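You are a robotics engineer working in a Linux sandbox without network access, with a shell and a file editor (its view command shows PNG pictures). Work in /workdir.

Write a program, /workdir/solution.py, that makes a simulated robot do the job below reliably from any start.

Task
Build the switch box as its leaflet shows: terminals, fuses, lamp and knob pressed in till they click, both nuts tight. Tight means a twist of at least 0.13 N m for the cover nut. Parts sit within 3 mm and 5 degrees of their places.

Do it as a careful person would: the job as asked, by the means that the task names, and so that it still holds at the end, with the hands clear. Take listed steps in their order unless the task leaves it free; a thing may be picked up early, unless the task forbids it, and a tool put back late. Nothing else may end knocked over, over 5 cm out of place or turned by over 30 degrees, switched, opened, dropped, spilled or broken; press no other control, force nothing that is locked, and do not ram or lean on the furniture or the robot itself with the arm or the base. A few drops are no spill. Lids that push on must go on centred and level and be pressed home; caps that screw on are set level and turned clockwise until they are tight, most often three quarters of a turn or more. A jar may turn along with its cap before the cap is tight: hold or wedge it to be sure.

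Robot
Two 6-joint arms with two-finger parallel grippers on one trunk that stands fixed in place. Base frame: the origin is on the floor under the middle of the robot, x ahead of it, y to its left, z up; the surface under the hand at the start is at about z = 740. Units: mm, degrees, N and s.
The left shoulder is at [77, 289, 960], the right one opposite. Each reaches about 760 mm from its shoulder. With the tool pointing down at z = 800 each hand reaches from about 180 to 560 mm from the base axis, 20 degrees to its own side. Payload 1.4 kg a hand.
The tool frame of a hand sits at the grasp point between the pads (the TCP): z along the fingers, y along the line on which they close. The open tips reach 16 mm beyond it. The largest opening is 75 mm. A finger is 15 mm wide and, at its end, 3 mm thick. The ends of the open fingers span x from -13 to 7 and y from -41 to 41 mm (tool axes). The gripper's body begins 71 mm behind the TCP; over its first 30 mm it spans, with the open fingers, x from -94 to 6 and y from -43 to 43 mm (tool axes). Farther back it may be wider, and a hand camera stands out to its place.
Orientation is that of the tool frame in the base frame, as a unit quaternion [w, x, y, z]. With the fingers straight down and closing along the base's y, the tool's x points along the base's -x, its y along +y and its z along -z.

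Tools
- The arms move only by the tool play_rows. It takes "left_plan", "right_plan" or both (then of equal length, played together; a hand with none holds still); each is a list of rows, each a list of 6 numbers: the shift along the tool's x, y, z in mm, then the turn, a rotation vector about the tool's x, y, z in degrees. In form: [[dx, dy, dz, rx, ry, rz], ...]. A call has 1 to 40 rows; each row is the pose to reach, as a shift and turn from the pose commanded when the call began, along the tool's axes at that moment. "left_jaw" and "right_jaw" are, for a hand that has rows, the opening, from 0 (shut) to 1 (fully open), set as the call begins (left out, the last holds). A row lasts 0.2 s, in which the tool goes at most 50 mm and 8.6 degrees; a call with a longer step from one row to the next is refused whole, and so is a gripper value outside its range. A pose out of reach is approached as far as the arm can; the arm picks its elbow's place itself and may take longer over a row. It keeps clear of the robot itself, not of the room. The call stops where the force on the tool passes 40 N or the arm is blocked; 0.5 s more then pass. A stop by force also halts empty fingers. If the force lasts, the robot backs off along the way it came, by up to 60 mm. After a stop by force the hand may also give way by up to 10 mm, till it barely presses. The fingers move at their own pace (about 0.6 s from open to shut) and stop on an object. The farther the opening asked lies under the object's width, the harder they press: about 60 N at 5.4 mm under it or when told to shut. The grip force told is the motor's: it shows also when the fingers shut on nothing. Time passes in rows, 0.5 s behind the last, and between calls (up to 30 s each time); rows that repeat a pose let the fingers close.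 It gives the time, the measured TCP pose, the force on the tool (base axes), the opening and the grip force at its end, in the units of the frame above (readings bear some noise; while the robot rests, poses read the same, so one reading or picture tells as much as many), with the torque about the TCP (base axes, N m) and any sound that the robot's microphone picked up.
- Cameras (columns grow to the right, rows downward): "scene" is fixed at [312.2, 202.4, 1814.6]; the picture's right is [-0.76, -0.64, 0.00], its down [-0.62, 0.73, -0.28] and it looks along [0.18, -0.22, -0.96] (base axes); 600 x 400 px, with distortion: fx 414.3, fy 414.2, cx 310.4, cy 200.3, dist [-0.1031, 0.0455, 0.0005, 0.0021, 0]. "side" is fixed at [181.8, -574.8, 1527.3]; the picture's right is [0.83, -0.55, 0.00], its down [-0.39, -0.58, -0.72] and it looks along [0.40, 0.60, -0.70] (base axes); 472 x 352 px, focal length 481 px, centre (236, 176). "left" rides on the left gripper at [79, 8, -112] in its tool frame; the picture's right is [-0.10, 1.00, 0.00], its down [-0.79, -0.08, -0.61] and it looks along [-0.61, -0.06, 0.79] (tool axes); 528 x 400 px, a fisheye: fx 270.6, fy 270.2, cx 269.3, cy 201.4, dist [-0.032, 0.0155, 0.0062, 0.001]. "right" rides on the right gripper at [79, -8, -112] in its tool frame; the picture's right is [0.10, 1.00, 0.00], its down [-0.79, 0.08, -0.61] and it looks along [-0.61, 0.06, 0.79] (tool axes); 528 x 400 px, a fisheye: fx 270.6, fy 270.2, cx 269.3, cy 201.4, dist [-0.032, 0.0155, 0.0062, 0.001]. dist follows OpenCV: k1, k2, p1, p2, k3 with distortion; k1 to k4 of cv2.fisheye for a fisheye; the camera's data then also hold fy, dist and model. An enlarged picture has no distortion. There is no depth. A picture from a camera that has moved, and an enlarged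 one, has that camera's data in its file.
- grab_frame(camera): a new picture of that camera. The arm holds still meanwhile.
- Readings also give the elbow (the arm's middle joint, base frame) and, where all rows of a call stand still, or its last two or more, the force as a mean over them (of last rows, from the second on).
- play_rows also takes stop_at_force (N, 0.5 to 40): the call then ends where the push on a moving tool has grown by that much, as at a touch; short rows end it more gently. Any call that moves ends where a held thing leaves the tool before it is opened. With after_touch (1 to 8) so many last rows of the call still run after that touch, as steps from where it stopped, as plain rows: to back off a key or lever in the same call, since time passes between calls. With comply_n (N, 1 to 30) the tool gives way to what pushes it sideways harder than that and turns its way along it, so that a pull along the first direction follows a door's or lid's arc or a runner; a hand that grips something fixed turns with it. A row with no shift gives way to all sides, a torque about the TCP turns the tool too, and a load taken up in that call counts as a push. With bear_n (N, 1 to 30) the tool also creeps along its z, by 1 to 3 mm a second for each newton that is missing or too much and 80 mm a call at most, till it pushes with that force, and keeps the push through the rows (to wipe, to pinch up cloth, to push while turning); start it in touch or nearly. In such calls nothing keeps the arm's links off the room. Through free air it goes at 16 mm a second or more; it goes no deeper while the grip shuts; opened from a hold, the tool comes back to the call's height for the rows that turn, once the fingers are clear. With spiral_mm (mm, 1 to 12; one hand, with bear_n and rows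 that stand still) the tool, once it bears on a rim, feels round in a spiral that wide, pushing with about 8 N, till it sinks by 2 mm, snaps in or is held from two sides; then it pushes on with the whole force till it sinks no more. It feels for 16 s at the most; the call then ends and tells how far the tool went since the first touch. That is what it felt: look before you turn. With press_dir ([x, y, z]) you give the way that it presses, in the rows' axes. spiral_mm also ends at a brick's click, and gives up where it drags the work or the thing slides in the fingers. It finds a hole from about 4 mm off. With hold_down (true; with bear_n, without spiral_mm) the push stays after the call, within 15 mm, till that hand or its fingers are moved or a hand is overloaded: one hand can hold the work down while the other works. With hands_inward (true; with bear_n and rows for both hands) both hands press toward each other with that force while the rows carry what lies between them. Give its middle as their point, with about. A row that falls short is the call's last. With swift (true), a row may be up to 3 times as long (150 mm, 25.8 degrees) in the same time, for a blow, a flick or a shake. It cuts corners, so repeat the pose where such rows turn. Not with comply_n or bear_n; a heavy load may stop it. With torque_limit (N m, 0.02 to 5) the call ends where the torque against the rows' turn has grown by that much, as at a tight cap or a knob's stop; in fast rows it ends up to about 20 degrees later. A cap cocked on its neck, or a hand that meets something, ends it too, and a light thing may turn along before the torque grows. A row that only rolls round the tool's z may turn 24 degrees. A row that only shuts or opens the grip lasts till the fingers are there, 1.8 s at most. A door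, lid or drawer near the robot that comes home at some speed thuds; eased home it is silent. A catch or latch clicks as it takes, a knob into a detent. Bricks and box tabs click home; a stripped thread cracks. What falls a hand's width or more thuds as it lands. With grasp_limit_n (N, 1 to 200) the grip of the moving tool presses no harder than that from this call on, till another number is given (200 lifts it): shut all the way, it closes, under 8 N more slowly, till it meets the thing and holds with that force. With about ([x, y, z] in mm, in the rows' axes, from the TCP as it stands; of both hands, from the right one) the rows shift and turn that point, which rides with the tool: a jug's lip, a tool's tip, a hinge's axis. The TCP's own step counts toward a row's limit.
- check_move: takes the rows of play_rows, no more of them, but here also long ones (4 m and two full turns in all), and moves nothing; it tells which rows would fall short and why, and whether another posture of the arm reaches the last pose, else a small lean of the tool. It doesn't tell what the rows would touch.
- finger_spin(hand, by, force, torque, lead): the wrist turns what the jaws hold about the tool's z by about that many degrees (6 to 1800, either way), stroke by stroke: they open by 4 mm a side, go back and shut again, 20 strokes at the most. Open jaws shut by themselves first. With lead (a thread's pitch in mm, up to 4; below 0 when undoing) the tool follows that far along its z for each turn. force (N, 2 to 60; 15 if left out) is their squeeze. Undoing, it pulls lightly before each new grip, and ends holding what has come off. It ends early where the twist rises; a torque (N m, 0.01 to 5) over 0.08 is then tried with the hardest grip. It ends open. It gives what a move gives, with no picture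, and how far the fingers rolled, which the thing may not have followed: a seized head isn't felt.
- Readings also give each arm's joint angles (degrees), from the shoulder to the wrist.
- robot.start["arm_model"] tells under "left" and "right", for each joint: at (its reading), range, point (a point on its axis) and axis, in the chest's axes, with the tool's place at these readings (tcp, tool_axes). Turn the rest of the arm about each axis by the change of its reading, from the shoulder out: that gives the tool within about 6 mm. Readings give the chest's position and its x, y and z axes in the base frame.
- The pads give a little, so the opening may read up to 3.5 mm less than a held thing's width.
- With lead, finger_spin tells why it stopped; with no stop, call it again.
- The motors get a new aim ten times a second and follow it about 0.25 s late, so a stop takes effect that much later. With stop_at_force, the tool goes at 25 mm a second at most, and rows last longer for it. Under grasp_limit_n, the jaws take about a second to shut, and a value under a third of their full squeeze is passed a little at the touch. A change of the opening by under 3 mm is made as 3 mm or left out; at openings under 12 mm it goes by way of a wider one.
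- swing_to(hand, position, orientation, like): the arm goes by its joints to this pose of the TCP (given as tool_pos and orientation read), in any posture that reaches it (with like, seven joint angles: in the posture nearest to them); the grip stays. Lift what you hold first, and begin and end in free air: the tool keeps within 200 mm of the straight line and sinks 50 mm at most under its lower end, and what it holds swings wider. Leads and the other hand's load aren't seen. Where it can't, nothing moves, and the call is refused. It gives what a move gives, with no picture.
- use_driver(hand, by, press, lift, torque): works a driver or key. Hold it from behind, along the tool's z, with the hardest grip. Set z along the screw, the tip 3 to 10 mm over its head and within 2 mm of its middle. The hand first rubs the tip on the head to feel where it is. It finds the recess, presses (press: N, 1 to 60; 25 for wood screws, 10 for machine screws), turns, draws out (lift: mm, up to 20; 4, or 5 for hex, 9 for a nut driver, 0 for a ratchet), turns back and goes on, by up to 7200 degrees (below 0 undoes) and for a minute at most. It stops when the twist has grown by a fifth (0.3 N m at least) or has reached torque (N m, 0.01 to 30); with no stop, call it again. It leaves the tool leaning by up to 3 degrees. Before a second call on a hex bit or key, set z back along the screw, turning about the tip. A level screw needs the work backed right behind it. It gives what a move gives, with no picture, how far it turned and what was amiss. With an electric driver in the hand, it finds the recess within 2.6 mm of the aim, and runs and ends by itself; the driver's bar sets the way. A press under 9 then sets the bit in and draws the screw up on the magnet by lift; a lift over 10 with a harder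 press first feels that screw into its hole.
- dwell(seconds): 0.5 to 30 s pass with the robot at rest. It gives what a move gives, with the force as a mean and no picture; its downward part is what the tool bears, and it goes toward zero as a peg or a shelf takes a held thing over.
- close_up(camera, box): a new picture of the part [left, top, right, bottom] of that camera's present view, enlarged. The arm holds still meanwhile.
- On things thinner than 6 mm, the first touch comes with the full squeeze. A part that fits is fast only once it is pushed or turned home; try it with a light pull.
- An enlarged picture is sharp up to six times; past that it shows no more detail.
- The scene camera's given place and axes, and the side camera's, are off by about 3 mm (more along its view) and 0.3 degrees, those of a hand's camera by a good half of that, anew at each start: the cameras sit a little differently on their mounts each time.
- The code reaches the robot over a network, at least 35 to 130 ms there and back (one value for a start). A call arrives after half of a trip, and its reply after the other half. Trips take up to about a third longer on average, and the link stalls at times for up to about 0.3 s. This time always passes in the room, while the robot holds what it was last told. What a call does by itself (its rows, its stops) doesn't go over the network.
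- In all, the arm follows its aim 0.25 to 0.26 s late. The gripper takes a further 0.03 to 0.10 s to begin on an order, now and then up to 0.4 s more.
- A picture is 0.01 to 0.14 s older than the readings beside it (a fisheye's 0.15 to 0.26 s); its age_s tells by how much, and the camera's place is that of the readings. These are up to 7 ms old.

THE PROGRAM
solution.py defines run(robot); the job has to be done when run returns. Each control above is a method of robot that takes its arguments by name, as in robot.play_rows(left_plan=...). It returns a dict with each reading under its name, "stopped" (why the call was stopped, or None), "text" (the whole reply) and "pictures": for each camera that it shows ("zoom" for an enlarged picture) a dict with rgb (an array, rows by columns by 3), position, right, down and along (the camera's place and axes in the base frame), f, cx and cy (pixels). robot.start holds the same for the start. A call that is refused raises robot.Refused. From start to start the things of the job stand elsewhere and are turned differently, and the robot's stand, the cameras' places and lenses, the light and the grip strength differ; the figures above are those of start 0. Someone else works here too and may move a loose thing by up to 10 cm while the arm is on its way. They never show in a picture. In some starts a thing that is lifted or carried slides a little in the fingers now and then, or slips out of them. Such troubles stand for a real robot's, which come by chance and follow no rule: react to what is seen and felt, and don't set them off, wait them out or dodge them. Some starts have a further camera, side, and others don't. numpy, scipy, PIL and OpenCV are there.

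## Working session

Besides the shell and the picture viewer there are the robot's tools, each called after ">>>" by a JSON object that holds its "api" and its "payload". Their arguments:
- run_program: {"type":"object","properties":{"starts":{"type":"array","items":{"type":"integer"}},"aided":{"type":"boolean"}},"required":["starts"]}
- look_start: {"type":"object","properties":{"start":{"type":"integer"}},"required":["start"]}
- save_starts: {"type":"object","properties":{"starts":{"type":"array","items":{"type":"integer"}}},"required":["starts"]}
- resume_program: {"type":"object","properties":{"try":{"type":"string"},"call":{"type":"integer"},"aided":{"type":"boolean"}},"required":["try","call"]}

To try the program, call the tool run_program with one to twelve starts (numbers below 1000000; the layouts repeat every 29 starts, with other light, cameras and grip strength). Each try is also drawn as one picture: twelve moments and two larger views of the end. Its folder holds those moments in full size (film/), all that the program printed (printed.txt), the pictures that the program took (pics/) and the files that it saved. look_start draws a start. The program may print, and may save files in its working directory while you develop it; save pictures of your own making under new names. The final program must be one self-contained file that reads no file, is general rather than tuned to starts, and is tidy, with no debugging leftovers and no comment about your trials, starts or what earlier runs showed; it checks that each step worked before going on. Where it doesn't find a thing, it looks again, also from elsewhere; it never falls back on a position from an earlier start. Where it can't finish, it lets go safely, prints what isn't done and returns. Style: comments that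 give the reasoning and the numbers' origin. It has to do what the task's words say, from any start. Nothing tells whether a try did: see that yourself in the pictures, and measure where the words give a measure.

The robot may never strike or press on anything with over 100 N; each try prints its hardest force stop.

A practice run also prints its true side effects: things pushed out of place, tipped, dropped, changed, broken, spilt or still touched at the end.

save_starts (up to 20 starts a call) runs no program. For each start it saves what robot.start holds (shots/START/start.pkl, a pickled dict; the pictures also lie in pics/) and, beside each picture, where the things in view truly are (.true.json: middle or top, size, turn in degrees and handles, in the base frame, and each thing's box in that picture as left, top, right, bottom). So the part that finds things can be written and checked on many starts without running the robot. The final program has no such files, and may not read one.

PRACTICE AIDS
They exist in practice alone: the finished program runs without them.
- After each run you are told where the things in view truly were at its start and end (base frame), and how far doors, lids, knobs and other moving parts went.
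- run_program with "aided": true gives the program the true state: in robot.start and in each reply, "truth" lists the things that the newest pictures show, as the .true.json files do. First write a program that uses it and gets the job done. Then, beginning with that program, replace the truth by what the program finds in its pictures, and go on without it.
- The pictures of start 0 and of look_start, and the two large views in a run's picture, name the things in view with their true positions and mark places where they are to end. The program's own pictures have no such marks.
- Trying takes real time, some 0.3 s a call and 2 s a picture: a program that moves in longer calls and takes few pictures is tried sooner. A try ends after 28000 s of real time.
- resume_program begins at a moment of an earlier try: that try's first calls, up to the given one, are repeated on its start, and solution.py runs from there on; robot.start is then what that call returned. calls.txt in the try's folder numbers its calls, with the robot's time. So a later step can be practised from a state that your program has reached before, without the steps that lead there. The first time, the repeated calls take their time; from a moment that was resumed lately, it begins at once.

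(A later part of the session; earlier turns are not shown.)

```bash
cd /workdir; cat lib/hands.py
```

```text
from finding import *

# ----------------------------------------------------------------------------------------------------
# What the hands do
# ----------------------------------------------------------------------------------------------------

PARKED = np.array([50, -15, 98, 80, 0, 0.0])     # the left arm's joints beside the board, out of the cameras' way
PADS = (TIP - 5) * Z                            # about where the pads hold a part
LIGHT_GRIP, HARDEST_GRIP = 15, 200              # limits in N; the fingers slip on a nut at about 0.006 N m for each N
CLICK_FORCES = (8, 14, 20, 26, 31)              # N; for more, the aim would have to lead by more than the robot allows
PITCH, NUT_ROOM = 1.0, 9.0                      # an M6 thread; how much the fingers open to go back
TIGHTENING = 0.2                                # N m: half as much again as the task asks


class Mishap(Exception):
    """A step did not go as meant; the bench has to be looked at anew."""


class Hand:
    """An arm at the bench, and the part that it holds."""

    def __init__(self, arm, bench):
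        self.arm, self.bench, self.parked = arm, bench, PARKED * [SIDE[arm.hand], 1, 1, 1, 1, 1]
        # The part, its pose in the tool's frame, its width, and the tool's pose when it took the part.
        self.part, self.grip, self.width, self.taken_at = None, None, 0, None

    # Going about

    def clearance(self, T, opening):
        gaps = self.bench.gripper_clearance(T, [opening], self.part)
        if self.part:
            gaps += self.bench.clearance(apply(T @ self.grip, self.part.kind.shape.skin), self.part)
        return min(gaps)

    def travel(self, q, opening=None):
        """Goes to the joints q through free air, the shoulder raising the arm on the way as far as is needed."""
        arm = self.arm
        if not arm.aim_known:
            arm.swing(arm.q)
        wide = max(arm.opening, opening or 0)
        enough = min(20, *(self.clearance(arm.tool(end), wide) - 1 for end in (arm.q, q)))
        for bump in (0, 3, 6, 10, 15, 22, 30):
            n = int(max((np.abs(q - arm.q) / [3.5, 3.5, 3.5, 5, 5, 6]).max(), bump / 1.5)) + 2
            share = (1 - np.cos(np.pi * np.arange(1, n + 1) / n)) / 2
            path = arm.q + np.outer(share, q - arm.q) - np.outer(np.sin(np.pi * share) ** 0.6 * bump, np.eye(6)[1])
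            path[-1] = q
            if all(self.clearance(arm.tool(step), wide) > enough for step in path):
                break
        arm.follow(path, opening)

    def hover(self, T, opening=None):
        self.travel(self.arm.joints(self.arm.lifted(T, LIFT)), opening)

    def park(self):
        if np.abs(self.arm.q - self.parked).max() > 8:
            self.travel(self.parked)

    # Looking

    def look(self, points, but=None, margin=0):
        """A picture of these points in which the hand's load and all things but one count as screens."""
        view = self.arm.look(points, margin)
        view.screens += [(part.kind.shape, part.T, 1.0) for part in self.bench.parts
                         if part is not but and part is not self.part and part.T is not None
                         and view.inside(view.project(part.T[:3, 3]), -150 - 10 * part.kind.radius)]
        if self.part and self.part is not but:
            view.screens.append((self.part.kind.shape, self.arm.tool() @ self.grip, 2.5))
        return view

    def sight(self, spot):
        """Learns where the tool and the box truly are from what shows of the box round a spot."""
        arm = self.arm
        shape, T = self.bench.landmark()
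        eye, points = arm.camera()[:3, 3], apply(T, shape.points)
        # A cover in the hand hides all but the box's near wall, so that has to show from end to end.
        for cone, doubt in ((48, 0), (60, 3)) if self.part is self.bench.cover else ((30, 0), (42, 3)):
            view = self.look(np.vstack([points[angle(points - eye, spot - eye) < cone], spot]), margin=50)
            view.screens = [screen for screen in view.screens if screen[0] is not shape]
            view.screens += [] if shape is BOX else [(BOX, self.bench.box, 0.5)]
            seen = arm.learn(view, shape, T, play=self.bench.doubt + doubt)
            if seen is not None:
                self.bench.move_box(T, seen)
                trace('box', untwist(inv(self.bench.board) @ self.bench.box))
                return
        raise Mishap('the %s hand does not find the box' % arm.hand)

    def viewpoints(self, spot, distances):
        """The joints at which the camera sees a spot past the open fingers, from one of these distances."""
        arm, poses = self.arm, []
        for yaw, lean, far in itertools.product(range(-120, 121, 20), range(-10, 51, 10), distances):
            T = pointing((0, 0, 0), yaw, lean)
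            T = shift(spot - apply(T @ arm.mount, unit((0, -0.3, 1)) * far)) @ T
            if joint_room(ik(arm.hand, T)) > 7 and T[2, 3] > BOARD_TOP + 115 and T[0, 3] < spot[0] + 40:
                poses.append(T)
        return np.reshape([arm.joints(T) for T in poses], (-1, 6))

    def calibrate(self):
        """Learns the arm's errors from its own fingers and from views of the box in very different postures."""
        arm, joints = self.arm, self.viewpoints(apply(self.bench.box, 30 * Z), (230, 280))
        apart, found = 1000 - np.abs(joints[:, 3:] - [40, 0, 0]).sum(axis=1), 0
        for _ in range(9):
            q = joints[apart.argmax()]
            apart = np.minimum(apart, norm((joints - q) * [2, 2, 1, 1, 1.5, 0.5]))
            self.travel(q, FULL_OPENING)
            if not found:
                view = arm.look(apply(arm.tool(), [(0, y, z) for y in (-55, 55) for z in (-15, 20)]))
                view.screens = []
                arm.learn(view, gripper_shape(arm.opening), np.eye(4), on_hand=True)
            view = self.look(apply(self.bench.box, BOX.corners), margin=0 if found else 150)
            found += arm.learn(view, BOX, self.bench.box) is not None
            if found == 5:
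                return True
        return found > 1

    def overhead(self, spot, distances):
        """The joints from which the camera sees a spot from as straight above as the arm can get."""
        return min(self.viewpoints(spot, distances), default=self.arm.q,
                   key=lambda q: angle(self.arm.camera(q)[:3, 3] - spot, Z) + 0.1 * abs(q[5]))

    def look_over(self, spot, radius):
        """A picture of all that is round a spot."""
        self.travel(self.overhead(spot, (300, 340)), FULL_OPENING)
        return self.look(spot + np.array([rot(Z * a) @ X * radius for a in range(0, 360, 45)]))

    def refit(self, part, starts, deviations):
        """The fit to a new picture of a part that should lie near one of these poses, the first by preference."""
        shape, fits = part.kind.shape, []
        view = self.look(apply(starts[0], shape.corners), part, 30)
        view.screens += [(BOX, self.bench.box, 0.5), (FIXTURES, self.bench.board, 0.3)]
        scale = view.f / norm((view.T - starts[0])[:3, 3])
        for T in starts:
            spread = level_spread(T, *deviations)
            tries = [T] + search(view, shape, T, 2.5 * max(deviations[:2]) * scale, (-8, 0, 8), 3)
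            fits += [Fit([view], shape, start, spread, prior=T) for start in tries]
            for fit in fits[-len(tries):]:
                fit.worth = fit.evidence(view, 1.6 * scale) * (1 if T is starts[0] else 0.85) - 0.15 * fit.strain
        fit = max(fits, key=lambda fit: fit.worth)
        trace('refit', part.name, fit.count, fit.found, fit.strain, fit.T[:3, 3], (fit.T - starts[0])[:3, 3], rvec(fit.T @ inv(starts[0])), np.array([f.worth for f in fits]), view=view, items=[(shape, fit.T)])
        return fit

    def holding(self):
        """Whether the fingers stand as they should on the part. The pads give by about 1 mm."""
        return abs(self.arm.opening + 1 - self.width) < 3

    def check_grip(self):
        """Measures how the part sits in the fingers. The pads square it; it can shift only in their plane."""
        arm, shape = self.arm, self.part.kind.shape
        if not self.holding():
            raise Mishap('the %s is not in the fingers' % self.part.name)
        view = self.look(apply(arm.tool() @ self.grip, shape.corners), self.part, 40)
        view.screens.append((BOX, self.bench.box, 0.5))
        spread = spread_in(inv(self.grip) @ shift(PADS), (3, 0.5, 3, 1, 6, 1))

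        def best(swings, reach):
            priors = [arm.tool() @ turn(Y * swing, PADS) @ self.grip for swing in swings]
            fits = [Fit([view], shape, start, spread, prior=T) for T in priors for start in [T] + search(view, shape, T, reach, count=2)]
            return max(fits, key=lambda fit: fit.found - 0.005 * fit.strain)
        fit = best((0,), 30)
        if fit.found < 0.55:
            # Among many poses a wrong one may fit passably, so a big slide has to fit much better.
            slid = best(range(-30, 31, 10), 90)
            fit = slid if slid.found > max(0.55, fit.found + 0.12) else fit
        trace('grip', self.part.name, arm.opening, fit.count, fit.found, fit.strain, untwist(shift(-PADS) @ inv(arm.tool()) @ fit.T @ inv(self.grip) @ shift(PADS)), view=view, items=[(shape, fit.T)])
        if fit.found < 0.35:
            raise Mishap('the %s does not sit in the fingers as it should' % self.part.name)
        self.grip = inv(arm.tool()) @ fit.T

    # Taking and leaving

    def reachable(self, T, opening, part, leeway):
        """Whether the tool can be at T to hold the part. Its clearance has a margin, which `leeway` takes back."""
        ground, fixed, _ = self.bench.gripper_clearance(T, [opening], part)
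        return self.arm.room(T) > 0 and min(ground, fixed) > -leeway

    def approach(self, part, tool, opening):
        """Hovers over a tool pose and looks at the part again. Returns that pose put right, or None if it is far off."""
        kind, lies = part.kind, part.T
        self.hover(tool, opening)
        # From above, a small part looks much the same when it is turned over, end for end.
        flipped = [] if kind is COVER else [lies @ turn(180 * X)]
        fit = self.refit(part, [lies] + flipped, (4, 2.5, 0.7 if angle(kind.up(lies), Z) < 1 else 4, 6))
        if fit.found < 0.42:
            self.bench.ghosts.append((kind, lies[:3, 3]))
            raise Mishap('the %s is not where it was' % part.name)
        part.T = kind.nearest_twin(fit.T, lies)
        change = untwist(inv(lies) @ part.T)
        return part.T @ inv(lies) @ tool if norm(change[:3]) < 9 and norm(change[3:]) < 12 else None

    def shove(self, part, start, end):
        """Pushes a part along with the fingertips."""
        T = self.approach(part, start, SHOVE_OPENING)
        if T is not None:
            aside = shift((T - start)[:3, 3] * [1, 1, 0])
            part.misses, part.shoves = 0, part.shoves + 1
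            self.arm.go(aside @ start, 30)
            self.arm.go(aside @ end, 30)
            trace('shoved', self.arm.miss(aside @ end), self.arm.force)
            self.rise()

    def pick(self, part, move):
        """Takes a part. Returns False, with its pose put right, if it does not lie as the move needs it."""
        arm, kind = self.arm, part.kind
        opening = min(move.width + move.room, FULL_OPENING)
        T = self.approach(part, move.start @ move.grasp, opening)
        if T is None:
            return False
        part.misses += 1
        above = arm.lifted(T, apply(part.T, kind.shape.corners)[:, 2].max() - apply(T, TIP * Z)[2] + 7)
        arm.go(above)
        arm.settle(above, TIP * Z, (min(1.5, move.room / 6), 4, 2, 2), 3)
        arm.go(T, 25)
        arm.settle(T, TIP * Z, (2, 2, 2.5, 2.5), 2)
        miss = arm.miss(T, TIP * Z)
        trace('at grasp', miss)
        if norm(miss[:3]) > 6:
            raise Mishap('the fingers meet something at the %s' % part.name)
        # The pads centre and square the part; what the tool misses in their plane stays.
        off = untwist(shift(-PADS) @ inv(arm.tool()) @ T @ shift(PADS)) * [1, 0, 1, 0, 1, 0]
        self.grip, self.width = shift(PADS) @ twist(off) @ shift(-PADS) @ inv(move.grasp), move.width
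        arm.jaws(0, grasp_limit_n=HARDEST_GRIP)
        trace('shut', arm.opening, arm.squeeze)
        if not self.holding():
            arm.jaws(opening)
            raise Mishap('the fingers miss the %s' % part.name)
        self.part, self.taken_at, part.T, part.misses = part, T, None, 0
        arm.load = kind.weight, self.grip[:3, 3]
        self.rise()
        return True

    def rise(self):
        self.arm.go(self.arm.lifted(self.arm.tool(), LIFT), 50)

    def relax(self):
        self.arm.ramp(self.arm.slack_aim(), int(np.abs(self.arm.aim - self.arm.q).max() / 5) + 1)

    def release(self):
        """Takes the strain off the arm, opens the fingers as far as there is room and draws them straight up."""
        arm, part = self.arm, self.part
        arm.load = 0, None
        self.relax()
        roomy = (room for room in RELEASE_ROOM if min(self.bench.gripper_clearance(arm.tool(), [self.width + room], part)) > 1)
        arm.jaws(self.width + next(roomy, RELEASE_ROOM[-1]), grasp_limit_n=HARDEST_GRIP)
        self.part = None
        self.rise()

    def placing(self, end, tilts):
        """The tool's pose for putting the part, as it is held now, at `end`, with the first tilt that leaves room."""
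        corners = self.part.kind.shape.corners
        for leeway, tilt in itertools.product((1, 3.5), tilts):
            T = end @ inv(self.grip) @ turn(Y * tilt, self.grip[:3, 3])
            T = shift(Z * (apply(end, corners)[:, 2].min() - apply(T @ self.grip, corners)[:, 2].min())) @ T
            if self.reachable(T, self.width, self.part, leeway):
                return T
        raise Mishap('the %s has slid too far in the fingers' % self.part.name)

    def carry(self, end, tilts=(0,)):
        """Carries the part to above the pose `end` and checks how it is held. Returns the tool's pose at `end`."""
        T = self.placing(end, tilts)
        for _ in range(2):
            self.hover(T)
            self.check_grip()
            before, T = T, self.placing(end, tilts)
            if norm(rvec(inv(before) @ T)) < 8:
                break
        return T

    def lay(self, move):
        """Lays the part down to take it anew. On the board it may land a little tilted, and then falls flat."""
        arm, part = self.arm, self.part
        T = self.carry(move.end, (0,) if move.nested else (0, 4, -4, 8, -8, 12, -12))
        foot = apply(inv(T), move.end[:3, 3] - Z * 10)
        if move.nested:
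            arm.learn(self.look(apply(move.end, 2 * part.kind.shape.corners)), FIXTURES, self.bench.board, play=0.7)
        above = arm.raised(T, foot, 5) if not move.nested else shift(Z * 14) @ T
        arm.go(above)
        arm.settle(above, foot, (1.2, 3, 2, 2) if move.nested else (5, 3, 2, 5), 3)
        if move.nested:
            arm.go(shift(-Z * 2) @ T, 20)
        else:
            arm.play(arm.lowering(2.5 - arm.miss(T, foot)[2], foot))
        miss = arm.miss(T, foot)
        trace('laid', miss, arm.force)
        self.release()
        part.T = shift(-miss[:3] * [1, 1, 0]) @ move.end

    def put_back(self):
        """Sets the part down where it was taken, however it sits in the fingers now."""
        points = apply(self.taken_at @ self.grip, self.part.kind.shape.skin)
        T = shift(Z * max(0, (self.bench.floor(points, self.part) - points[:, 2]).max() - 1)) @ self.taken_at
        self.hover(T)
        self.arm.go(T, 30)
        self.release()

    def withdraw(self):
        """Leaves off whatever was going on, with the fingers empty, and parks."""
        arm = self.arm
        if self.part and (self.part.seated or arm.opening < 5):
            self.release()
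        elif self.clearance(arm.tool(), arm.opening) < 20:
            self.relax()
            self.rise()
        if self.part:
            self.put_back()
        self.park()

    # Seating

    def land(self, seat, end, aside):
        """Lines the part up over `end` (box's frame), a little aside, and lowers it past the first touch.

        Returns the tool's pose when the part is home and the part's foot in the tool's frame, or None if the arm
        would not stand where it should."""
        arm, bench = self.arm, self.bench

        def poised():
            foot = apply(self.grip, self.part.kind.foot)
            return arm.raised(bench.box @ shift(aside + Z * seat.entry) @ end @ inv(self.grip), foot, seat.gap), foot
        for _ in range(3):
            self.sight((bench.box @ end)[:3, 3])
            if norm(arm.miss(*poised())[:3]) < 6:
                break
            arm.go(poised()[0])
        self.check_grip()
        above, foot = poised()
        if norm(arm.miss(above, foot)[3:]) > 8 or arm.settle(above, foot, seat.within, 7) > 2.5:
            return None
        arm.play(arm.lowering(seat.gap + 7 - arm.miss(above, foot)[2], foot))
        bench.doubt = 2.0
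        trace('landed', aside, arm.miss(bench.box @ end @ inv(self.grip), foot), arm.force, arm.q)
        return bench.box @ shift(aside) @ end @ inv(self.grip), foot

    def press(self, home, point, force, height=0.0):
        """Presses down toward a height over the pose `home`. Returns the height that a point of the tool gets to."""
        self.arm.ramp(self.arm.pressing(shift(Z * height) @ home, point, force), 3)
        trace('press', force, self.arm.miss(home, point), self.arm.force, self.arm.sounds)
        return FLEX * force - self.arm.miss(home, point)[2]

    def enter(self, seat, end):
        """Gets the part started on its seat, trying a little to each side in turn, and slides it as far as it goes."""
        arm, landing = self.arm, None
        asides = [m * mm * axis for mm in (0.6, 1.2) for axis in seat.tight for m in (0, -1, 1)]
        for aside in asides[:9]:
            if not landing:
                self.carry(self.bench.box @ end)
            arm.sounds.clear()
            landing = self.land(seat, end, aside)
            if landing:
                home, foot = landing
                height = -arm.miss(home, foot)[2]
                # A chamfer may need a push to guide the part in.
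                for force in (2, 7) if seat.fastening == 'click' else (2,):
                    if height > seat.entry - 1.8:
                        height = self.press(home, foot, force, seat.entry - 2)
                if height < seat.entry - 1.8 and norm(arm.miss(home, foot)[:2]) < 5:
                    if height > seat.loose + 3:
                        arm.go(shift(Z * seat.loose) @ home, 25)
                        trace('slid', arm.miss(home, foot), arm.force)
                    return home, foot
                self.relax()
                arm.go(arm.raised(shift(Z * seat.entry) @ home, foot, seat.gap), 25)
            else:
                self.rise()
        raise Mishap('the %s does not go in' % self.part.name)

    def press_home(self, seat, home, point):
        """Presses a part home. Returns whether it is fast: has clicked, if it is to."""
        if seat.fastening != 'click':
            self.press(home, point, 5)
            return seat.fastening == 'push'
        try:
            for force in itertools.takewhile(lambda _: not self.clicked(), CLICK_FORCES):
                self.press(home, point, force)
        except Blocked:
            pass        # the robot ends the hardest push by itself, which may well have been enough
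        return self.clicked()

    def clicked(self):
        return any('snap' in sound for sound in self.arm.sounds)

    def insert(self, seat, move):
        """Puts the part on its seat and leaves it there. Returns whether it is fast."""
        part, end = self.part, inv(self.bench.box) @ move.end
        if seat.fastening == 'thread':
            end = seat.T @ turn(Z * np.mean(self.stroke_ends(seat, move)))
        home, foot = self.enter(seat, end)
        part.T, part.seated = self.bench.box @ end, True
        move.end = part.T
        fast = self.press_home(seat, home, foot)
        self.release()
        return fast

    def inspect(self, part, seat, move):
        """Looks how a seated part stands, from where the hand seated it or else from above. Returns its height."""
        q = self.arm.joints(self.arm.lifted(frame(move.end[:3, :3], part.T[:3, 3]) @ move.grasp, LIFT))
        for q in (q, self.overhead(part.T[:3, 3], (200, 240))):
            if np.abs(q - self.arm.q).max() > 12:
                self.travel(q)
            part.seated = part.kind is not COVER        # the cover is not to be checked against itself
            try:
                self.sight(part.T[:3, 3])
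            except Mishap:
                continue
            finally:
                part.seated = True
            home = part.kind.nearest_twin(self.bench.box @ seat.T, part.T)
            # One picture can't tell a height from a shift toward the camera; but the seat leaves little room to shift.
            fit = self.refit(part, [shift(Z * share * seat.entry) @ home for share in (0, 0.5)], (0.3, 3, 0.7, 1.5))
            off = untwist(inv(home) @ fit.T)
            trace('INSPECT', part.name, off, fit.found)
            if fit.found > 0.35 and norm(off[:2]) < 3:
                # The cover's holes have some play on the studs, about as much as a picture errs.
                part.T = home @ twist(off * [0.5, 0.5, 0, 0, 0, 0.5 * (not part.kind.round)])
                return off[2]
        part.seated = False
        raise Mishap('the %s is not on its seat' % part.name)

    def push(self, part, seat, move, height):
        """Presses a part home with the tips of the shut fingers. Returns whether it is fast."""
        arm = self.arm
        R = (move.end @ move.grasp)[:3, :3]
        point = np.array([0.5 - 6 * np.clip(10 * R[2, 0], -1, 1), 0, TIP])      # the tips' lower corner
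        home = frame(R, apply(part.T, part.kind.crown) - R @ point)
        above = arm.raised(shift(Z * max(height, 0)) @ home, point, 5)
        arm.jaws(0)
        arm.go(above)
        arm.settle(above, point, (1.2, 3, 3, 5), 4)
        arm.play(arm.lowering(9 - arm.miss(above, point)[2], point))
        self.bench.doubt = 2.0
        fast = self.press_home(seat, home, point)
        self.relax()
        arm.go(arm.lifted(move.end @ move.grasp, LIFT), 50)
        return fast

    # Screwing

    def stroke_ends(self, seat, move):
        """The nut's yaws between which the arm can follow it, held by the move's grasp, and keep clear."""
        T = self.bench.box @ seat.T
        start, span = (value[0] for value in strokes(self.arm, T, move.grasp[None]))
        ends = []
        for sense in (1, -1):
            yaws = start - span / 2 + sense * np.arange(0, min(span / 2 - 3, 81), 8)
            clear = itertools.takewhile(lambda yaw: self.reachable(T @ turn(Z * yaw) @ move.grasp, move.width + NUT_ROOM, move.part, 1.5), yaws)
            ends.append([yaws[0], *clear][-1])
        return ends

    def screw(self, nut, seat, move, height):
        """Turns a nut down that stands `height` mm over its seat, and tightens it. Returns whether it is tight.

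        It is run down by a grip so light that the fingers slip on it before the box would turn along."""
        arm, bench = self.arm, self.bench
        first, last = self.stroke_ends(seat, move)
        foot, opening, bias = apply(inv(move.grasp), NUT.foot), move.width + NUT_ROOM, np.zeros(3)
        if first - last < 30:
            raise Mishap('there is no room to turn the nut')

        def pose(yaw, offset=(0, 0, 0)):
            return shift(offset) @ bench.box @ shift(Z * (max(height, 0) + 0.5)) @ seat.T @ turn(Z * yaw) @ move.grasp

        def sweep(start, end, step, offset=np.zeros(3)):
            share = np.linspace(0, 1, int(abs(end - start) / step) + 3)[1:]
            share = share / 2 + (1 - np.cos(np.pi * share)) / 4
            return [arm.joints(pose(start + (end - start) * s, offset * s)) for s in share]
        height = min(height - 0.5, seat.loose)
        self.hover(pose(first), opening)
        self.sight(nut.T[:3, 3])
        arm.go(pose(first, Z * 14))
        arm.settle(pose(first, Z * 14), foot, (1.5, 4, 2, 5), 3)
        arm.go(pose(first), 25)
        for count in itertools.count(1):
            if norm(arm.miss(pose(first), foot)[:3]) > 3:
                arm.settle(pose(first), foot, (2, 2, 3, 8), 3)
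            bench.doubt = 2.0
            if height > 0:
                arm.load = -5, foot
                arm.follow([arm.q] * 4 + sweep(first, last, 12), 0, rests=2, swift=True, grasp_limit_n=LIGHT_GRIP)
                trace('stroke', count, height, arm.miss(pose(last), foot), arm.torque, arm.force, arm.opening, arm.squeeze)
                # Fingers that slip round the nut also slide down it.
                height = min(height, 0 if height < 2 and arm.miss(pose(last), foot)[2] > 6 else np.inf)
            elif self.tighten(nut, move, first - last):
                return True
            held, arm.load = self.holding(), (0, None)
            height -= PITCH * (first - last) / 360
            # The quick way back ends a little off, and always alike.
            arm.follow([arm.q] * 2 + sweep(last, first, 16, bias), opening, swift=True)
            bias = np.clip(bias + 0.4 * arm.miss(pose(first), foot)[:3], -5, 5)
            trace('back', arm.miss(pose(first), foot), bias)
            if not held:
                raise Mishap('the fingers miss the nut')
            if height < -1:
                self.rise()
                return False
            if count % 5 == 0 or height <= 0:
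                self.sight(nut.T[:3, 3])

    def tighten(self, nut, move, span):
        """One slow stroke with the hardest grip, pressing so that the box stays. Lets go if the nut gets tight."""
        arm, foot = self.arm, apply(inv(move.grasp), NUT.foot)
        arm.jaws(0, grasp_limit_n=HARDEST_GRIP)
        self.part, self.grip, start = nut, inv(move.grasp), arm.tool()
        arm.load = -12, foot
        arm.follow([arm.q], rests=1)
        try:
            arm.follow([arm.joints(turn(-Z * degrees, apply(start, foot)) @ start) for degrees in np.arange(4, span, 4)],
                       torque_limit=TIGHTENING)
        except Blocked as stop:
            trace('tighten stop', stop, arm.torque, arm.force, arm.squeeze, arm.miss(start, foot), arm.sounds)
            if 'torque' not in str(stop) or not self.holding():
                raise
            self.release()
            return True
        trace('tighten free', arm.torque, arm.force, arm.squeeze, arm.miss(start, foot), arm.sounds)
        self.part = None
        return False
```

```bash
cd /workdir; cat lib/job.py lib/arm.py
```

```text
from hands import *

# ----------------------------------------------------------------------------------------------------
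# The job
# ----------------------------------------------------------------------------------------------------


def leaflet():
    """The parts with their seats, in the leaflet's order. The heights follow from the shapes."""
    steps = [(Part(name + ' terminal', TERMINAL, tone), Seat((RAIL_X, y, 18.6), 'click', 8.2, 3, (Y,)))
             for name, tone, y in zip(('green', 'blue', 'grey'), ('green', 'blue', 'pale'), SLOTS)]
    steps += [(Part('fuse carrier', FUSE, 'pale'), Seat((RAIL_X, y, 22.4), 'click', 9.3, 8.6)) for y in HOLDERS]
    steps += [(Part('cable grommet', GROMMET, 'dark'), Seat((NOTCH_X, y, 29.3), 'push', 21.3, 0, (X,), (0.45, 2.5, 1.2, 1.5), 7))
              for y in (NOTCH_Y, -NOTCH_Y)]
    steps += [(Part('cover panel', COVER, 'pale'), Seat((0, 0, COVER_TOP), 'push', 16, 0, within=(0.6, 2.5, 0.8, 0.35), gap=4.5))]
    steps += [(Part('cover nut', NUT, 'brass'), Seat((0, y, 51.9), 'thread', 13.4, 6.1, within=(0.6, 3, 1.2, 3), gap=4.5))
              for y in STUDS]
    steps += [(Part('fluted knob', KNOB, 'dark'), Seat((*SHAFT, 53.7), 'click', 9.3, 3, within=(0.6, 2.5, 1.2, 3))),
              (Part('pilot lamp', LAMP, 'red'), Seat((*LAMP_HOLE, 44.8), 'click', 15.8, 3, within=(0.6, 2.5, 1.2, 3)))]
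    return steps


def patch(x0, x1, y0, y1):
    """A grid of points on the board's level."""
    return np.array(list(itertools.product(np.linspace(x0, x1, 30), np.linspace(y0, y1, 50), [BOARD_TOP])))


class Job:
    def __init__(self, robot):
        self.robot, self.steps = robot, leaflet()
        self.bench = Bench([part for part, _ in self.steps])
        self.hands = {arm: Hand(arm, self.bench) for arm in (Arm(robot, side) for side in SIDE)}
        self.troubles = Mishap, Blocked, robot.Refused
        self.correction = np.eye(4)         # of the scene camera's place

    # Finding

    def overview(self):
        """An enlarged scene picture of the board and a margin round it."""
        (x, y), (dx, dy) = self.bench.board[:2, 3], BOARD_HALF + 75
        view = scene_view(self.robot, patch(x - dx, x + dx - 30, y - dy, y + dy), 5.5, 2.0)
        view.T = self.correction @ view.T
        return view

    def glances(self):
        """Views of the room in the arms' reach: from the scene camera, then from the hands."""
        for _ in range(2):
            yield scene_view(self.robot, patch(330, 720, -300, 330), 2.5, 1.0)
        for arm in self.hands:
            arm.swing(ik(arm.hand, pointing((400, 60 * SIDE[arm.hand], BOARD_TOP + 250), lean=10)))
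            view = arm.look(patch(400, 640, -230, 270))
            arm.swing(self.hands[arm].parked)
            yield view

    def find_board(self):
        """Finds the box and the board round it. The board's height corrects the scene camera's."""
        bench = self.bench
        for glance in self.glances():
            fit = locate(glance, BOX, shift((520, 20, BOARD_TOP)), 160)
            if fit.found > 0.45:
                bench.board = bench.box = fit.T
                view = self.overview()
                board = locate(view, GROUND, fit.T, 20, 8).T
                self.correction = shift(Z * (BOARD_TOP - board[2, 3]))
                bench.board, bench.box, view.T = self.correction @ board, self.correction @ board, self.correction @ view.T
                return view
        raise Mishap('the box is not to be seen')

    def missing(self):
        return [part for part in self.bench.parts if part.T is None]

    def find_missing(self, view, spot, ghosts=()):
        """Looks for the missing parts in a view; for the cover, round a spot, on its rest or on the board."""
        bench = self.bench
        if bench.cover.T is None:
            fit = max((locate(view, COVER.shape, frame(bench.board[:3, :3], (*spot[:2], BOARD_TOP + z + COVER_TOP - RIM)), 120)
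                       for z in (NEST_TOP, 0)), key=lambda fit: fit.found)
            bench.cover.T = fit.T if fit.found > 0.45 else None
        Finder(view, bench, [part for part in self.missing() if part is not bench.cover]).find(ghosts)
        trace('SURVEY missing', [p.name for p in self.missing()], view=view, items=[(p.kind.shape, p.T) for p in bench.parts if p.T is not None] + [(BOX, bench.box)])

    def survey(self, view=None):
        """Finds the box and all loose parts anew with the scene camera. Both arms have to be parked."""
        bench, view = self.bench, view or self.overview()
        shape, T = bench.landmark()
        fit = locate(view, shape, T, 120)
        trace('survey box', fit.found, untwist(inv(T) @ fit.T))
        if fit.found < 0.45:
            raise Mishap('the box is not to be seen')
        bench.move_box(T, fit.T)
        for part in bench.parts:
            part.T = part.T if part.seated else None
        self.find_missing(view, apply(bench.board, (*COVER_REST, 0)), bench.ghosts)

    def seek(self):
        """Looks for what is still missing with the hands' cameras: where it seemed to be, then all over the board."""
        bench = self.bench
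        grid = [(x, y, 0) for y in (-290, -100, 100, 290) for x in (-110, 70)]
        for spot in [spot for _, spot in bench.ghosts[::-1][:2]] + list(apply(bench.board, grid)):
            if self.missing():
                self.find_missing(self.use(list(self.hands)[int(spot[1] < 0)]).look_over(spot, 125), spot)

    # Working

    def use(self, arm):
        """The hand of an arm, once the other one is out of its way."""
        for other, hand in self.hands.items():
            if other is not arm:
                hand.park()
        return self.hands[arm]

    def plan(self, name, seat, failed):
        """The moves that bring a loose part of this name to a seat, the nearest one if it can be taken.

        Where none can be taken with room to spare, one is shoved into the open first."""
        bench, arms, plans = self.bench, list(self.hands), []
        parts = [part for part in bench.parts if part.name == name and not part.seated and part.T is not None]
        for part in sorted(parts, key=lambda part: norm((bench.box @ seat.T - part.T)[:3, 3])):
            plans.append(Planner(bench, arms, part).plan(seat, failed))
            trace('PLAN', name, plans[-1][0], [__import__('devtools').describe(move, bench.box) for move in plans[-1][1]])
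            if plans[-1][0] < LAST_RESORT and part.misses < 2:
                return plans[-1][1]
        for part in parts:
            shove = part.kind is not COVER and part.shoves < 3 and best_shove(bench, arms, part)
            if shove:
                trace('PLAN shove', name, shove[0].hand, shove[1][:3, 3], shove[2][:3, 3], shove[1][:3, 2], shove[1][:3, 1])
                self.use(shove[0]).shove(part, *shove[1:])
                raise Mishap('the %s had to be shoved into the open' % name)
        if not any(moves for _, moves in plans):
            raise Mishap('no %s is %s' % (name, 'in reach' if parts else 'to be seen'))
        return min(plans, key=lambda plan: plan[0])[1]

    def install(self, name, seat):
        """Brings a part to a seat, makes it fast and sees that it is home. Goes on from wherever a mishap leaves it."""
        move, fast, failed, troubled = None, False, [], False
        self.bench.ghosts.clear()
        for _ in range(12):
            try:
                if troubled:
                    for hand in self.hands.values():
                        hand.withdraw()
                    self.survey()
                    self.seek()
                    troubled = False
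                if not (move and move.part.seated):
                    for move in self.plan(name, seat, failed):
                        hand = self.use(move.arm)
                        if not hand.pick(move.part, move):
                            break
                        if not move.last:
                            hand.lay(move)
                    if not hand.part:
                        continue
                    fast = hand.insert(seat, move)
                if self.finish(seat, move, fast):
                    return True
            except self.troubles as trouble:
                print('%s: %s' % (name, trouble))
                trace('TROUBLE', name, trouble)
                troubled = True
                failed += [(move.arm, move.index)] if move else []
        return False

    def finish(self, seat, move, fast):
        """Works on a seated part till it is fast and a picture shows it home."""
        hand, part = self.use(move.arm), move.part
        for attempt in range(5):
            height = hand.inspect(part, seat, move)
            # A click may have gone unheard; a part that is home after two hard pushes more is taken as fast.
            part.done = height < (2 if fast else 0.7) and (fast or attempt > 1 and seat.fastening == 'click')
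            if part.done:
                return True
            if seat.fastening == 'thread':
                fast = hand.screw(part, seat, move, height)
            else:
                fast |= hand.push(part, seat, move, height)
        return False

    def prepare(self):
        for arm, hand in self.hands.items():
            arm.swing(hand.parked)
        self.survey(self.find_board())
        for hand in self.hands.values():
            if not self.use(hand.arm).calibrate():
                raise Mishap('the %s hand does not find the box' % hand.arm.hand)
        self.seek()

    def do(self):
        self.prepare()
        for part, seat in self.steps:
            checkpoint(self, part.name)
            if not self.install(part.name, seat):
                return


def run(robot):
    job = Job(robot)
    try:
        job.do()
    except job.troubles as trouble:
        print(trouble)
    for hand in job.hands.values():
        try:
            hand.withdraw()
        except job.troubles as trouble:
            print(trouble)
    undone = [part.name for part in job.bench.parts if not part.done]
    print('Not done: ' + ', '.join(undone) if undone else 'The switch box is built.')
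from vision import *

# ----------------------------------------------------------------------------------------------------
# An arm: moving its soft, sticky joints, and knowing where its tool truly is
# ----------------------------------------------------------------------------------------------------

# These were measured on the arms. A sliding joint trails its aim by LEAD (rows: going down, going up),
# and by LAG seconds of its speed; a joint at rest starts only when the aim leads by KICK more, and it
# comes to rest within about SCATTER of where it should.
LEAD = np.array([[-0.33, -1.45, -0.85, -0.75, -0.68, -0.55], [0.3, 1.15, 0.6, 0.7, 0.65, 0.55]])
KICK = np.array([0.03, 0.35, 0.25, 0.15, 0.2, 0.15])
SCATTER = np.array([0.09, 0.2, 0.25, 0.18, 0.1, 0.1])
LAG = np.array([0, 0, 0, 0.13, 0.13, 0.1])
STIFFNESS = np.array([80, 78, 76, 10, 10, 10.0])        # N m a radian
FLEX = 0.13                                             # mm that the tool seems to sink for each N it pushes
BACKLASH = 0.17                                         # play between a motor and its link, to each side
ROW_TIME, ROW_SHIFT, ROW_TURN, MOST_ROWS = 0.2, 48.0, 8.3, 40
FULL_OPENING = 75.0

# How the true tool differs from the readings: each unknown's usual value and its deviation, as measured on the arms.
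UNKNOWNS = {'offset': ([0] * 6, [3.0] * 6),             # of the joints' zeros
            'sag': ([0, 0.04, 0.06, 0.33, 0.88, 0], [0.01, 0.05, 0.06, 0.15, 0.25, 0.01]),      # for each N m of weight
            'slack': ([-0.2, -0.1, -0.04, -0.04, -0.1, -0.07], [0.08, 0.06, 0.06, 0.06, 0.1, 0.1]),
            'stand': ([0, 0, 0, 0, -1, 0], [20, 20, 20, 0.3, 0.5, 0.15]),       # against the box as first seen
            'local': ([0] * 6, [0.5, 0.5, 0.5, 0.1, 0.1, 0.1]),                 # what is left; it fades as the arm moves
            'mount': ([0] * 6, [1.8, 1.8, 3, 0.25, 0.2, 0.2])}                  # of the camera on the gripper
OFFSET, SAG, SLACK, STAND, LOCAL, MOUNT = (slice(6 * i, 6 * i + 6) for i in range(6))
USUAL, DEVIATION = np.hstack([np.array(pair, float) for pair in UNKNOWNS.values()])


class Blocked(Exception):
    """The robot stopped a move by itself."""


def read_pose(reply, hand):
    w, x, y, z = reply[hand + '_orientation']
    return frame(Rotation.from_quat([x, y, z, w]).as_matrix(), reply[hand + '_tool_pos'])


class Arm:
    def __init__(self, robot, hand):
        self.robot, self.hand = robot, hand
        self.lens = robot.start['pictures'][hand]
        self.mount = inv(read_pose(robot.start, hand)) @ camera_frame(self.lens)
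        self.lead = LEAD.copy()
        self.x, self.P = USUAL.copy(), np.diag(DEVIATION ** 2)
        self.q, self.slack, self.sounds, self.load = None, np.zeros(6), [], (0, None)
        self.take(robot.start)
        self.aim, self.aim_known = self.q.copy(), False
        # The errors add up so that, in the first posture, the fingertips are within some 5 mm of where they are read.
        H = self.slopes(lambda x: self.tool(x=x)[:3, 3])
        gain = self.P @ H.T @ np.linalg.inv(H @ self.P @ H.T + 5 ** 2 * np.eye(3))
        self.x, self.P = self.x + gain @ (fk(hand, self.q) - self.tool())[:3, 3], self.P - gain @ H @ self.P

    # Readings

    def take(self, reply):
        """Takes in a reply's readings. The joints are read to 0.1 degrees; the tool's place is finer."""
        j, m = reply[self.hand + '_joint angles'], SIDE[self.hand]
        q = np.array([-m * j[0], j[1], j[3], j[4], m * (j[5] - 90), m * j[6]])
        J = jacobian(self.hand, q)[:3]
        q = q + J.T @ np.linalg.solve(J @ J.T + 9 * np.eye(3), reply[self.hand + '_tool_pos'] - fk(self.hand, q)[:3, 3])
        if self.q is not None:
            self.slack = np.clip(self.slack + (q - self.q) / BACKLASH, -1, 1)
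            kept = np.exp(-norm(jacobian(self.hand, q) @ (q - self.q) * [1, 1, 1, 4, 4, 4]) / 250)
            self.x[LOCAL] *= kept
            self.P[LOCAL] *= kept
            self.P[:, LOCAL] *= kept
            self.P[LOCAL, LOCAL] += np.diag((1 - kept ** 2) * DEVIATION[LOCAL] ** 2)
        self.q, self.reply = q, reply
        self.opening, self.squeeze = reply[self.hand + '_gripper_width'], reply[self.hand + '_gripper_force']
        self.force, self.torque = np.array(reply[self.hand + '_force']), np.array(reply[self.hand + '_wrist_torque'])
        self.sounds += [line for line in reply['text'].splitlines() if line.startswith('heard')]

    def errors(self, q, x):
        return x[OFFSET] + x[SAG] * weight_torques(self.hand, q) + x[SLACK] * self.slack

    def tool(self, q=None, x=None):
        """The true pose of the tool at the joint readings q."""
        q, x = self.q if q is None else q, self.x if x is None else x
        return self.stand(x) @ fk(self.hand, q + self.errors(q, x)) @ twist(x[LOCAL])

    def stand(self, x):
        return shift(x[STAND][:3]) @ turn(x[STAND][3:], BASE[self.hand])

    def camera(self, q=None, x=None):
        return self.tool(q, x) @ self.mount @ twist((self.x if x is None else x)[MOUNT])

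    def joints(self, T):
        """The joint readings at which the tool truly is at T. For an array of poses the sag is taken as now."""
        q = ik(self.hand, inv(self.stand(self.x)) @ T @ inv(twist(self.x[LOCAL])))
        return q - self.errors(q - self.errors(q, self.x) if q.ndim == 1 else self.q, self.x)

    def slopes(self, function):
        """How a function of the unknowns changes with each of them."""
        here = function(self.x)
        return np.array([(function(self.x + 0.01 * e) - here) / 0.01 for e in np.eye(len(self.x))]).T

    def room(self, T):
        """The joints' room at the tool poses T. The elbow may truly be straighter than it reads."""
        return np.minimum(joint_room(self.joints(T)), joint_room(ik(self.hand, T) * [0, 0, 1, 0, 0, 0]))

    def lifted(self, T, height):
        """The pose so high over T, leaning outward by as much as it takes to keep the joints' room."""
        axis = unit(np.cross(T[:3, 3] - BASE[self.hand], Z))
        poses = shift(Z * height) @ np.array([turn(axis * lean, T[:3, 3]) for lean in np.linspace(0, height / 8, 8)]) @ T
        return poses[np.minimum(self.room(poses), min(self.room(T), 8)).argmax()]

    # Seeing

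    def look(self, points, margin=0):
        """An enlarged picture that shows these points, and spans at least `margin` pixels to each side."""
        box = zoom_box(self.lens, apply(inv(self.camera()), points), margin)
        picture = self.robot.close_up(camera=self.hand, box=box)['pictures']['zoom']
        return View(picture, self.camera(), [(gripper_shape(round(self.opening)), self.tool(), 1.5)])

    def learn(self, view, shape, T, on_hand=False, play=0.15):
        """Corrects the arm's errors by a shape whose pose is known, in the room or on the hand (a Kalman step).

        The shape may have so many mm of `play` on the level. Returns the pose that it is seen in, if it is."""
        def seen(x):
            return inv(self.mount @ twist(x[MOUNT]) if on_hand else self.camera(x=x)) @ T
        back, before = inv(seen(self.x)), self.x.copy()
        H = self.slopes(lambda x: untwist(back @ seen(x)))
        spread = H @ self.P @ H.T + np.diag([play, play, 0.15, 0.06, 0.06, 0.4 * play]) ** 2
        prior = view.T @ seen(self.x)
        doubt = 2.5 * np.sqrt(np.diag(spread))
        reach, swivel = norm(doubt[:3]) * view.f / norm(seen(self.x)[:3, 3]), int(doubt[3:].max() / 2)
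        starts = search(view, shape, prior, min(reach, 130), 2 * np.arange(-swivel, swivel + 1), 4) if reach > 12 else [prior]
        fit = max((Fit([view], shape, start, spread, prior=prior) for start in starts), key=lambda f: f.found)
        trace('learn', self.hand, len(starts), fit.count, fit.found, fit.strain, fit.change, view=view, items=[(shape, fit.T)])
        if fit.found < 0.45 or fit.count < 40 or fit.strain > 60:
            return None
        gain = self.P @ H.T @ np.linalg.inv(spread)
        for _ in range(3):
            self.x = before + gain @ (fit.change - untwist(back @ seen(self.x)) + H @ (self.x - before))
        self.P -= gain @ (spread - fit.spread) @ gain.T
        return self.camera() @ inv(view.T) @ fit.T

    # Moving

    def play(self, aims, opening=None, **options):
        """Plays a list of joint aims as rows, splitting steps that are too long for a row."""
        poses = [fk(self.hand, self.aim)]
        for a, b in zip([self.aim, *aims], aims):
            step = untwist(inv(poses[-1]) @ fk(self.hand, b))
            n = int(1.05 * max(norm(step[:3]) / ROW_SHIFT, norm(step[3:]) / ROW_TURN) / (3 if 'swift' in options else 1)) + 1
            poses += [fk(self.hand, a + (b - a) * (i + 1) / n) for i in range(n)]
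        if opening is not None:
            options[self.hand + '_jaw'] = float(np.clip(opening / FULL_OPENING, 0, 1))
        self.aim = np.array(aims[-1])
        while len(poses) > 1:
            # A call's rows turn by less than half a turn, so that their rotation vectors run on smoothly.
            rows = (untwist(inv(poses[0]) @ T) for T in poses[1:1 + MOST_ROWS])
            rows = [row.tolist() for row in itertools.takewhile(lambda row: norm(row[3:]) < 155, rows)]
            poses = poses[len(rows):]
            self.take(self.robot.play_rows(**{self.hand + '_plan': rows}, **options))
            trace('    play', self.hand[0], len(rows), self.q, self.aim - self.q, self.force, self.opening, self.reply['stopped'] or '')
            if self.reply['stopped']:
                self.aim, self.aim_known = self.q.copy(), False
                raise Blocked(self.reply['stopped'])

    def swing(self, q):
        """A move by the robot's own planner, after which the aim is known exactly."""
        T = fk(self.hand, q)
        x, y, z, w = Rotation.from_matrix(T[:3, :3]).as_quat()
        self.take(self.robot.swing_to(hand=self.hand, position=T[:3, 3].tolist(), orientation=[w, x, y, z]))
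        self.aim, self.aim_known = np.array(q), not self.reply['stopped']

    def bearing(self, q):
        """How far the joints' aims have to lead to bear the load in the hand."""
        weight, middle = self.load
        return self.loading(Z * weight, middle, q=q) if weight else np.zeros(6)

    def leading(self, path):
        """The aims that take the joints along a path (a point a row), with friction, lag and load allowed for."""
        lead = np.clip(self.aim - self.q - self.bearing(self.q), *self.lead)
        aims, last, sense = [], self.q, np.zeros(6)
        for q in path:
            moves = np.abs(q - last) > 0.08
            now = np.where(moves, np.sign(q - last), sense)
            lead = np.where(moves, np.where(q > last, *self.lead[::-1]), lead)
            aims.append(np.where(moves, q, last) + lead + moves * (q - last) * LAG / ROW_TIME
                        + (now != sense) * now * KICK / 2 + self.bearing(q))
            last, sense = np.where(moves, q, last), now
        return aims

    def follow(self, path, opening=None, rests=3, **options):
        """Goes along a path of joint readings. Three rows of rest let the arm stand still in the next picture."""
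        before, path = self.q, list(path) + [path[-1]] * rests
        self.play(self.leading(path), opening, **options)
        # A joint that has slid some way shows its friction.
        lead, slid = self.aim - self.q - self.bearing(self.q), self.q - before
        for k, sense in enumerate((-1, 1)):
            shows = (sense * slid > 2) & (np.abs(lead - self.lead[k]) < 0.6) & (rests == 3)
            self.lead[k] += 0.12 * shows * (lead - self.lead[k])
        trace('  lead', np.where(np.abs(slid) > 2, lead, np.nan), self.load[0])

    def line(self, T, speed=40.0):
        """The path that takes the tool straight to T, at `speed` mm a second and slower toward its end."""
        here = self.tool()
        step = untwist(inv(here) @ T)
        n = int(max(norm(step[:3]), 5 * norm(step[3:])) / speed / ROW_TIME * 1.3) + 1
        return [self.joints(between(here, T, np.sin(np.pi / 2 * (i + 1) / n))) for i in range(n)]

    def go(self, T, speed=40.0, opening=None, rests=3):
        self.follow(self.line(T, speed), opening, rests)

    def miss(self, T, point=(0, 0, 0)):
        """What is missing till the tool is at T: the shift of a point of it and the turn, in the base's axes."""
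        here = self.tool()
        return np.r_[apply(T, point) - apply(here, point), rvec(T @ inv(here))]

    def settle(self, T, point=(0, 0, 0), within=(0.7, 2.0, 1.2, 1.2), tries=5):
        """Trims the tool's pose till a point of it is `within` T: sideways, in height, in lean and in turn.

        A joint lands only roughly where it is sent, so each trim moves just those joints that gain by it.
        The sideways miss is taken as it will be once the shoulder has made up for the miss in height.
        Returns the miss that is left, in multiples of `within`."""
        for attempt in range(tries + 1):
            J = jacobian(self.hand, self.q, point)
            measure = np.eye(6)
            measure[:2, 2] = -J[:2, 1] / J[2, 1]
            measure /= np.array(within)[[0, 0, 1, 2, 2, 3], None]
            miss = measure @ self.miss(T, point)
            trace('  settle', attempt, miss)
            worst = max(norm(miss[:2]), abs(miss[2]), norm(miss[3:5]), abs(miss[5]))
            if worst < 1 + 0.08 * attempt or attempt == tries:
                return worst
            best = (np.inf, None)
            for used in np.array(list(itertools.product((0, 1), repeat=6))[1:]):
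                A = measure @ J * used
                step = np.linalg.solve(A.T @ A + 0.15 * np.eye(6), A.T @ miss)
                left = norm(miss - A @ step) ** 2 + ((A * SCATTER) ** 2).sum()
                best = min(best, (left, step), key=lambda option: option[0])
            step = best[1]
            aim = self.slack_aim() + step + np.sign(step) * self.friction()
            self.play([aim + np.sign(step) * KICK, aim, aim])

    def slack_aim(self):
        """The aim at which no joint strains against its friction, so that none creeps."""
        return self.q + self.lead.mean(axis=0) + self.bearing(self.q)

    def friction(self):
        return np.ptp(self.lead, axis=0) / 2

    def raised(self, T, point, height):
        """The pose from which the shoulder alone lowers a point of the tool by `height` to where it is at T."""
        q = self.joints(T)
        return self.tool(q + np.eye(6)[1] * height / jacobian(self.hand, q, point)[2, 1])

    def lowering(self, height, point):
        """Aims that lower a point of the tool by the shoulder alone: the other joints stick, and add no error."""
        step = -height / jacobian(self.hand, self.q, point)[2, 1]
        return [self.slack_aim() + np.eye(6)[1] * (self.friction() + share * step) for share in (0.5, 0.8, 1, 1, 1)]

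    def loading(self, force, point=(0, 0, 0), torque=(0, 0, 0), q=None):
        """How far the joints' aims have to lead for the tool to push with `force` at a point and to twist."""
        J = jacobian(self.hand, self.q if q is None else q, point)
        return np.degrees((np.degrees(J[:3]).T @ force / 1000 + J[3:].T @ torque) / STIFFNESS)

    def pressing(self, T, point, force):
        """The aim at which the tool, being at T, pushes down through one of its points with `force`."""
        return self.slack_aim() + self.joints(T) - self.q + self.loading(-Z * force, point) + np.eye(6)[1] * self.friction()

    def ramp(self, aim, rows):
        self.play([*np.linspace(self.aim, aim, rows + 1)[1:], aim])

    def jaws(self, opening, **options):
        self.play([self.aim], opening, **options)
```

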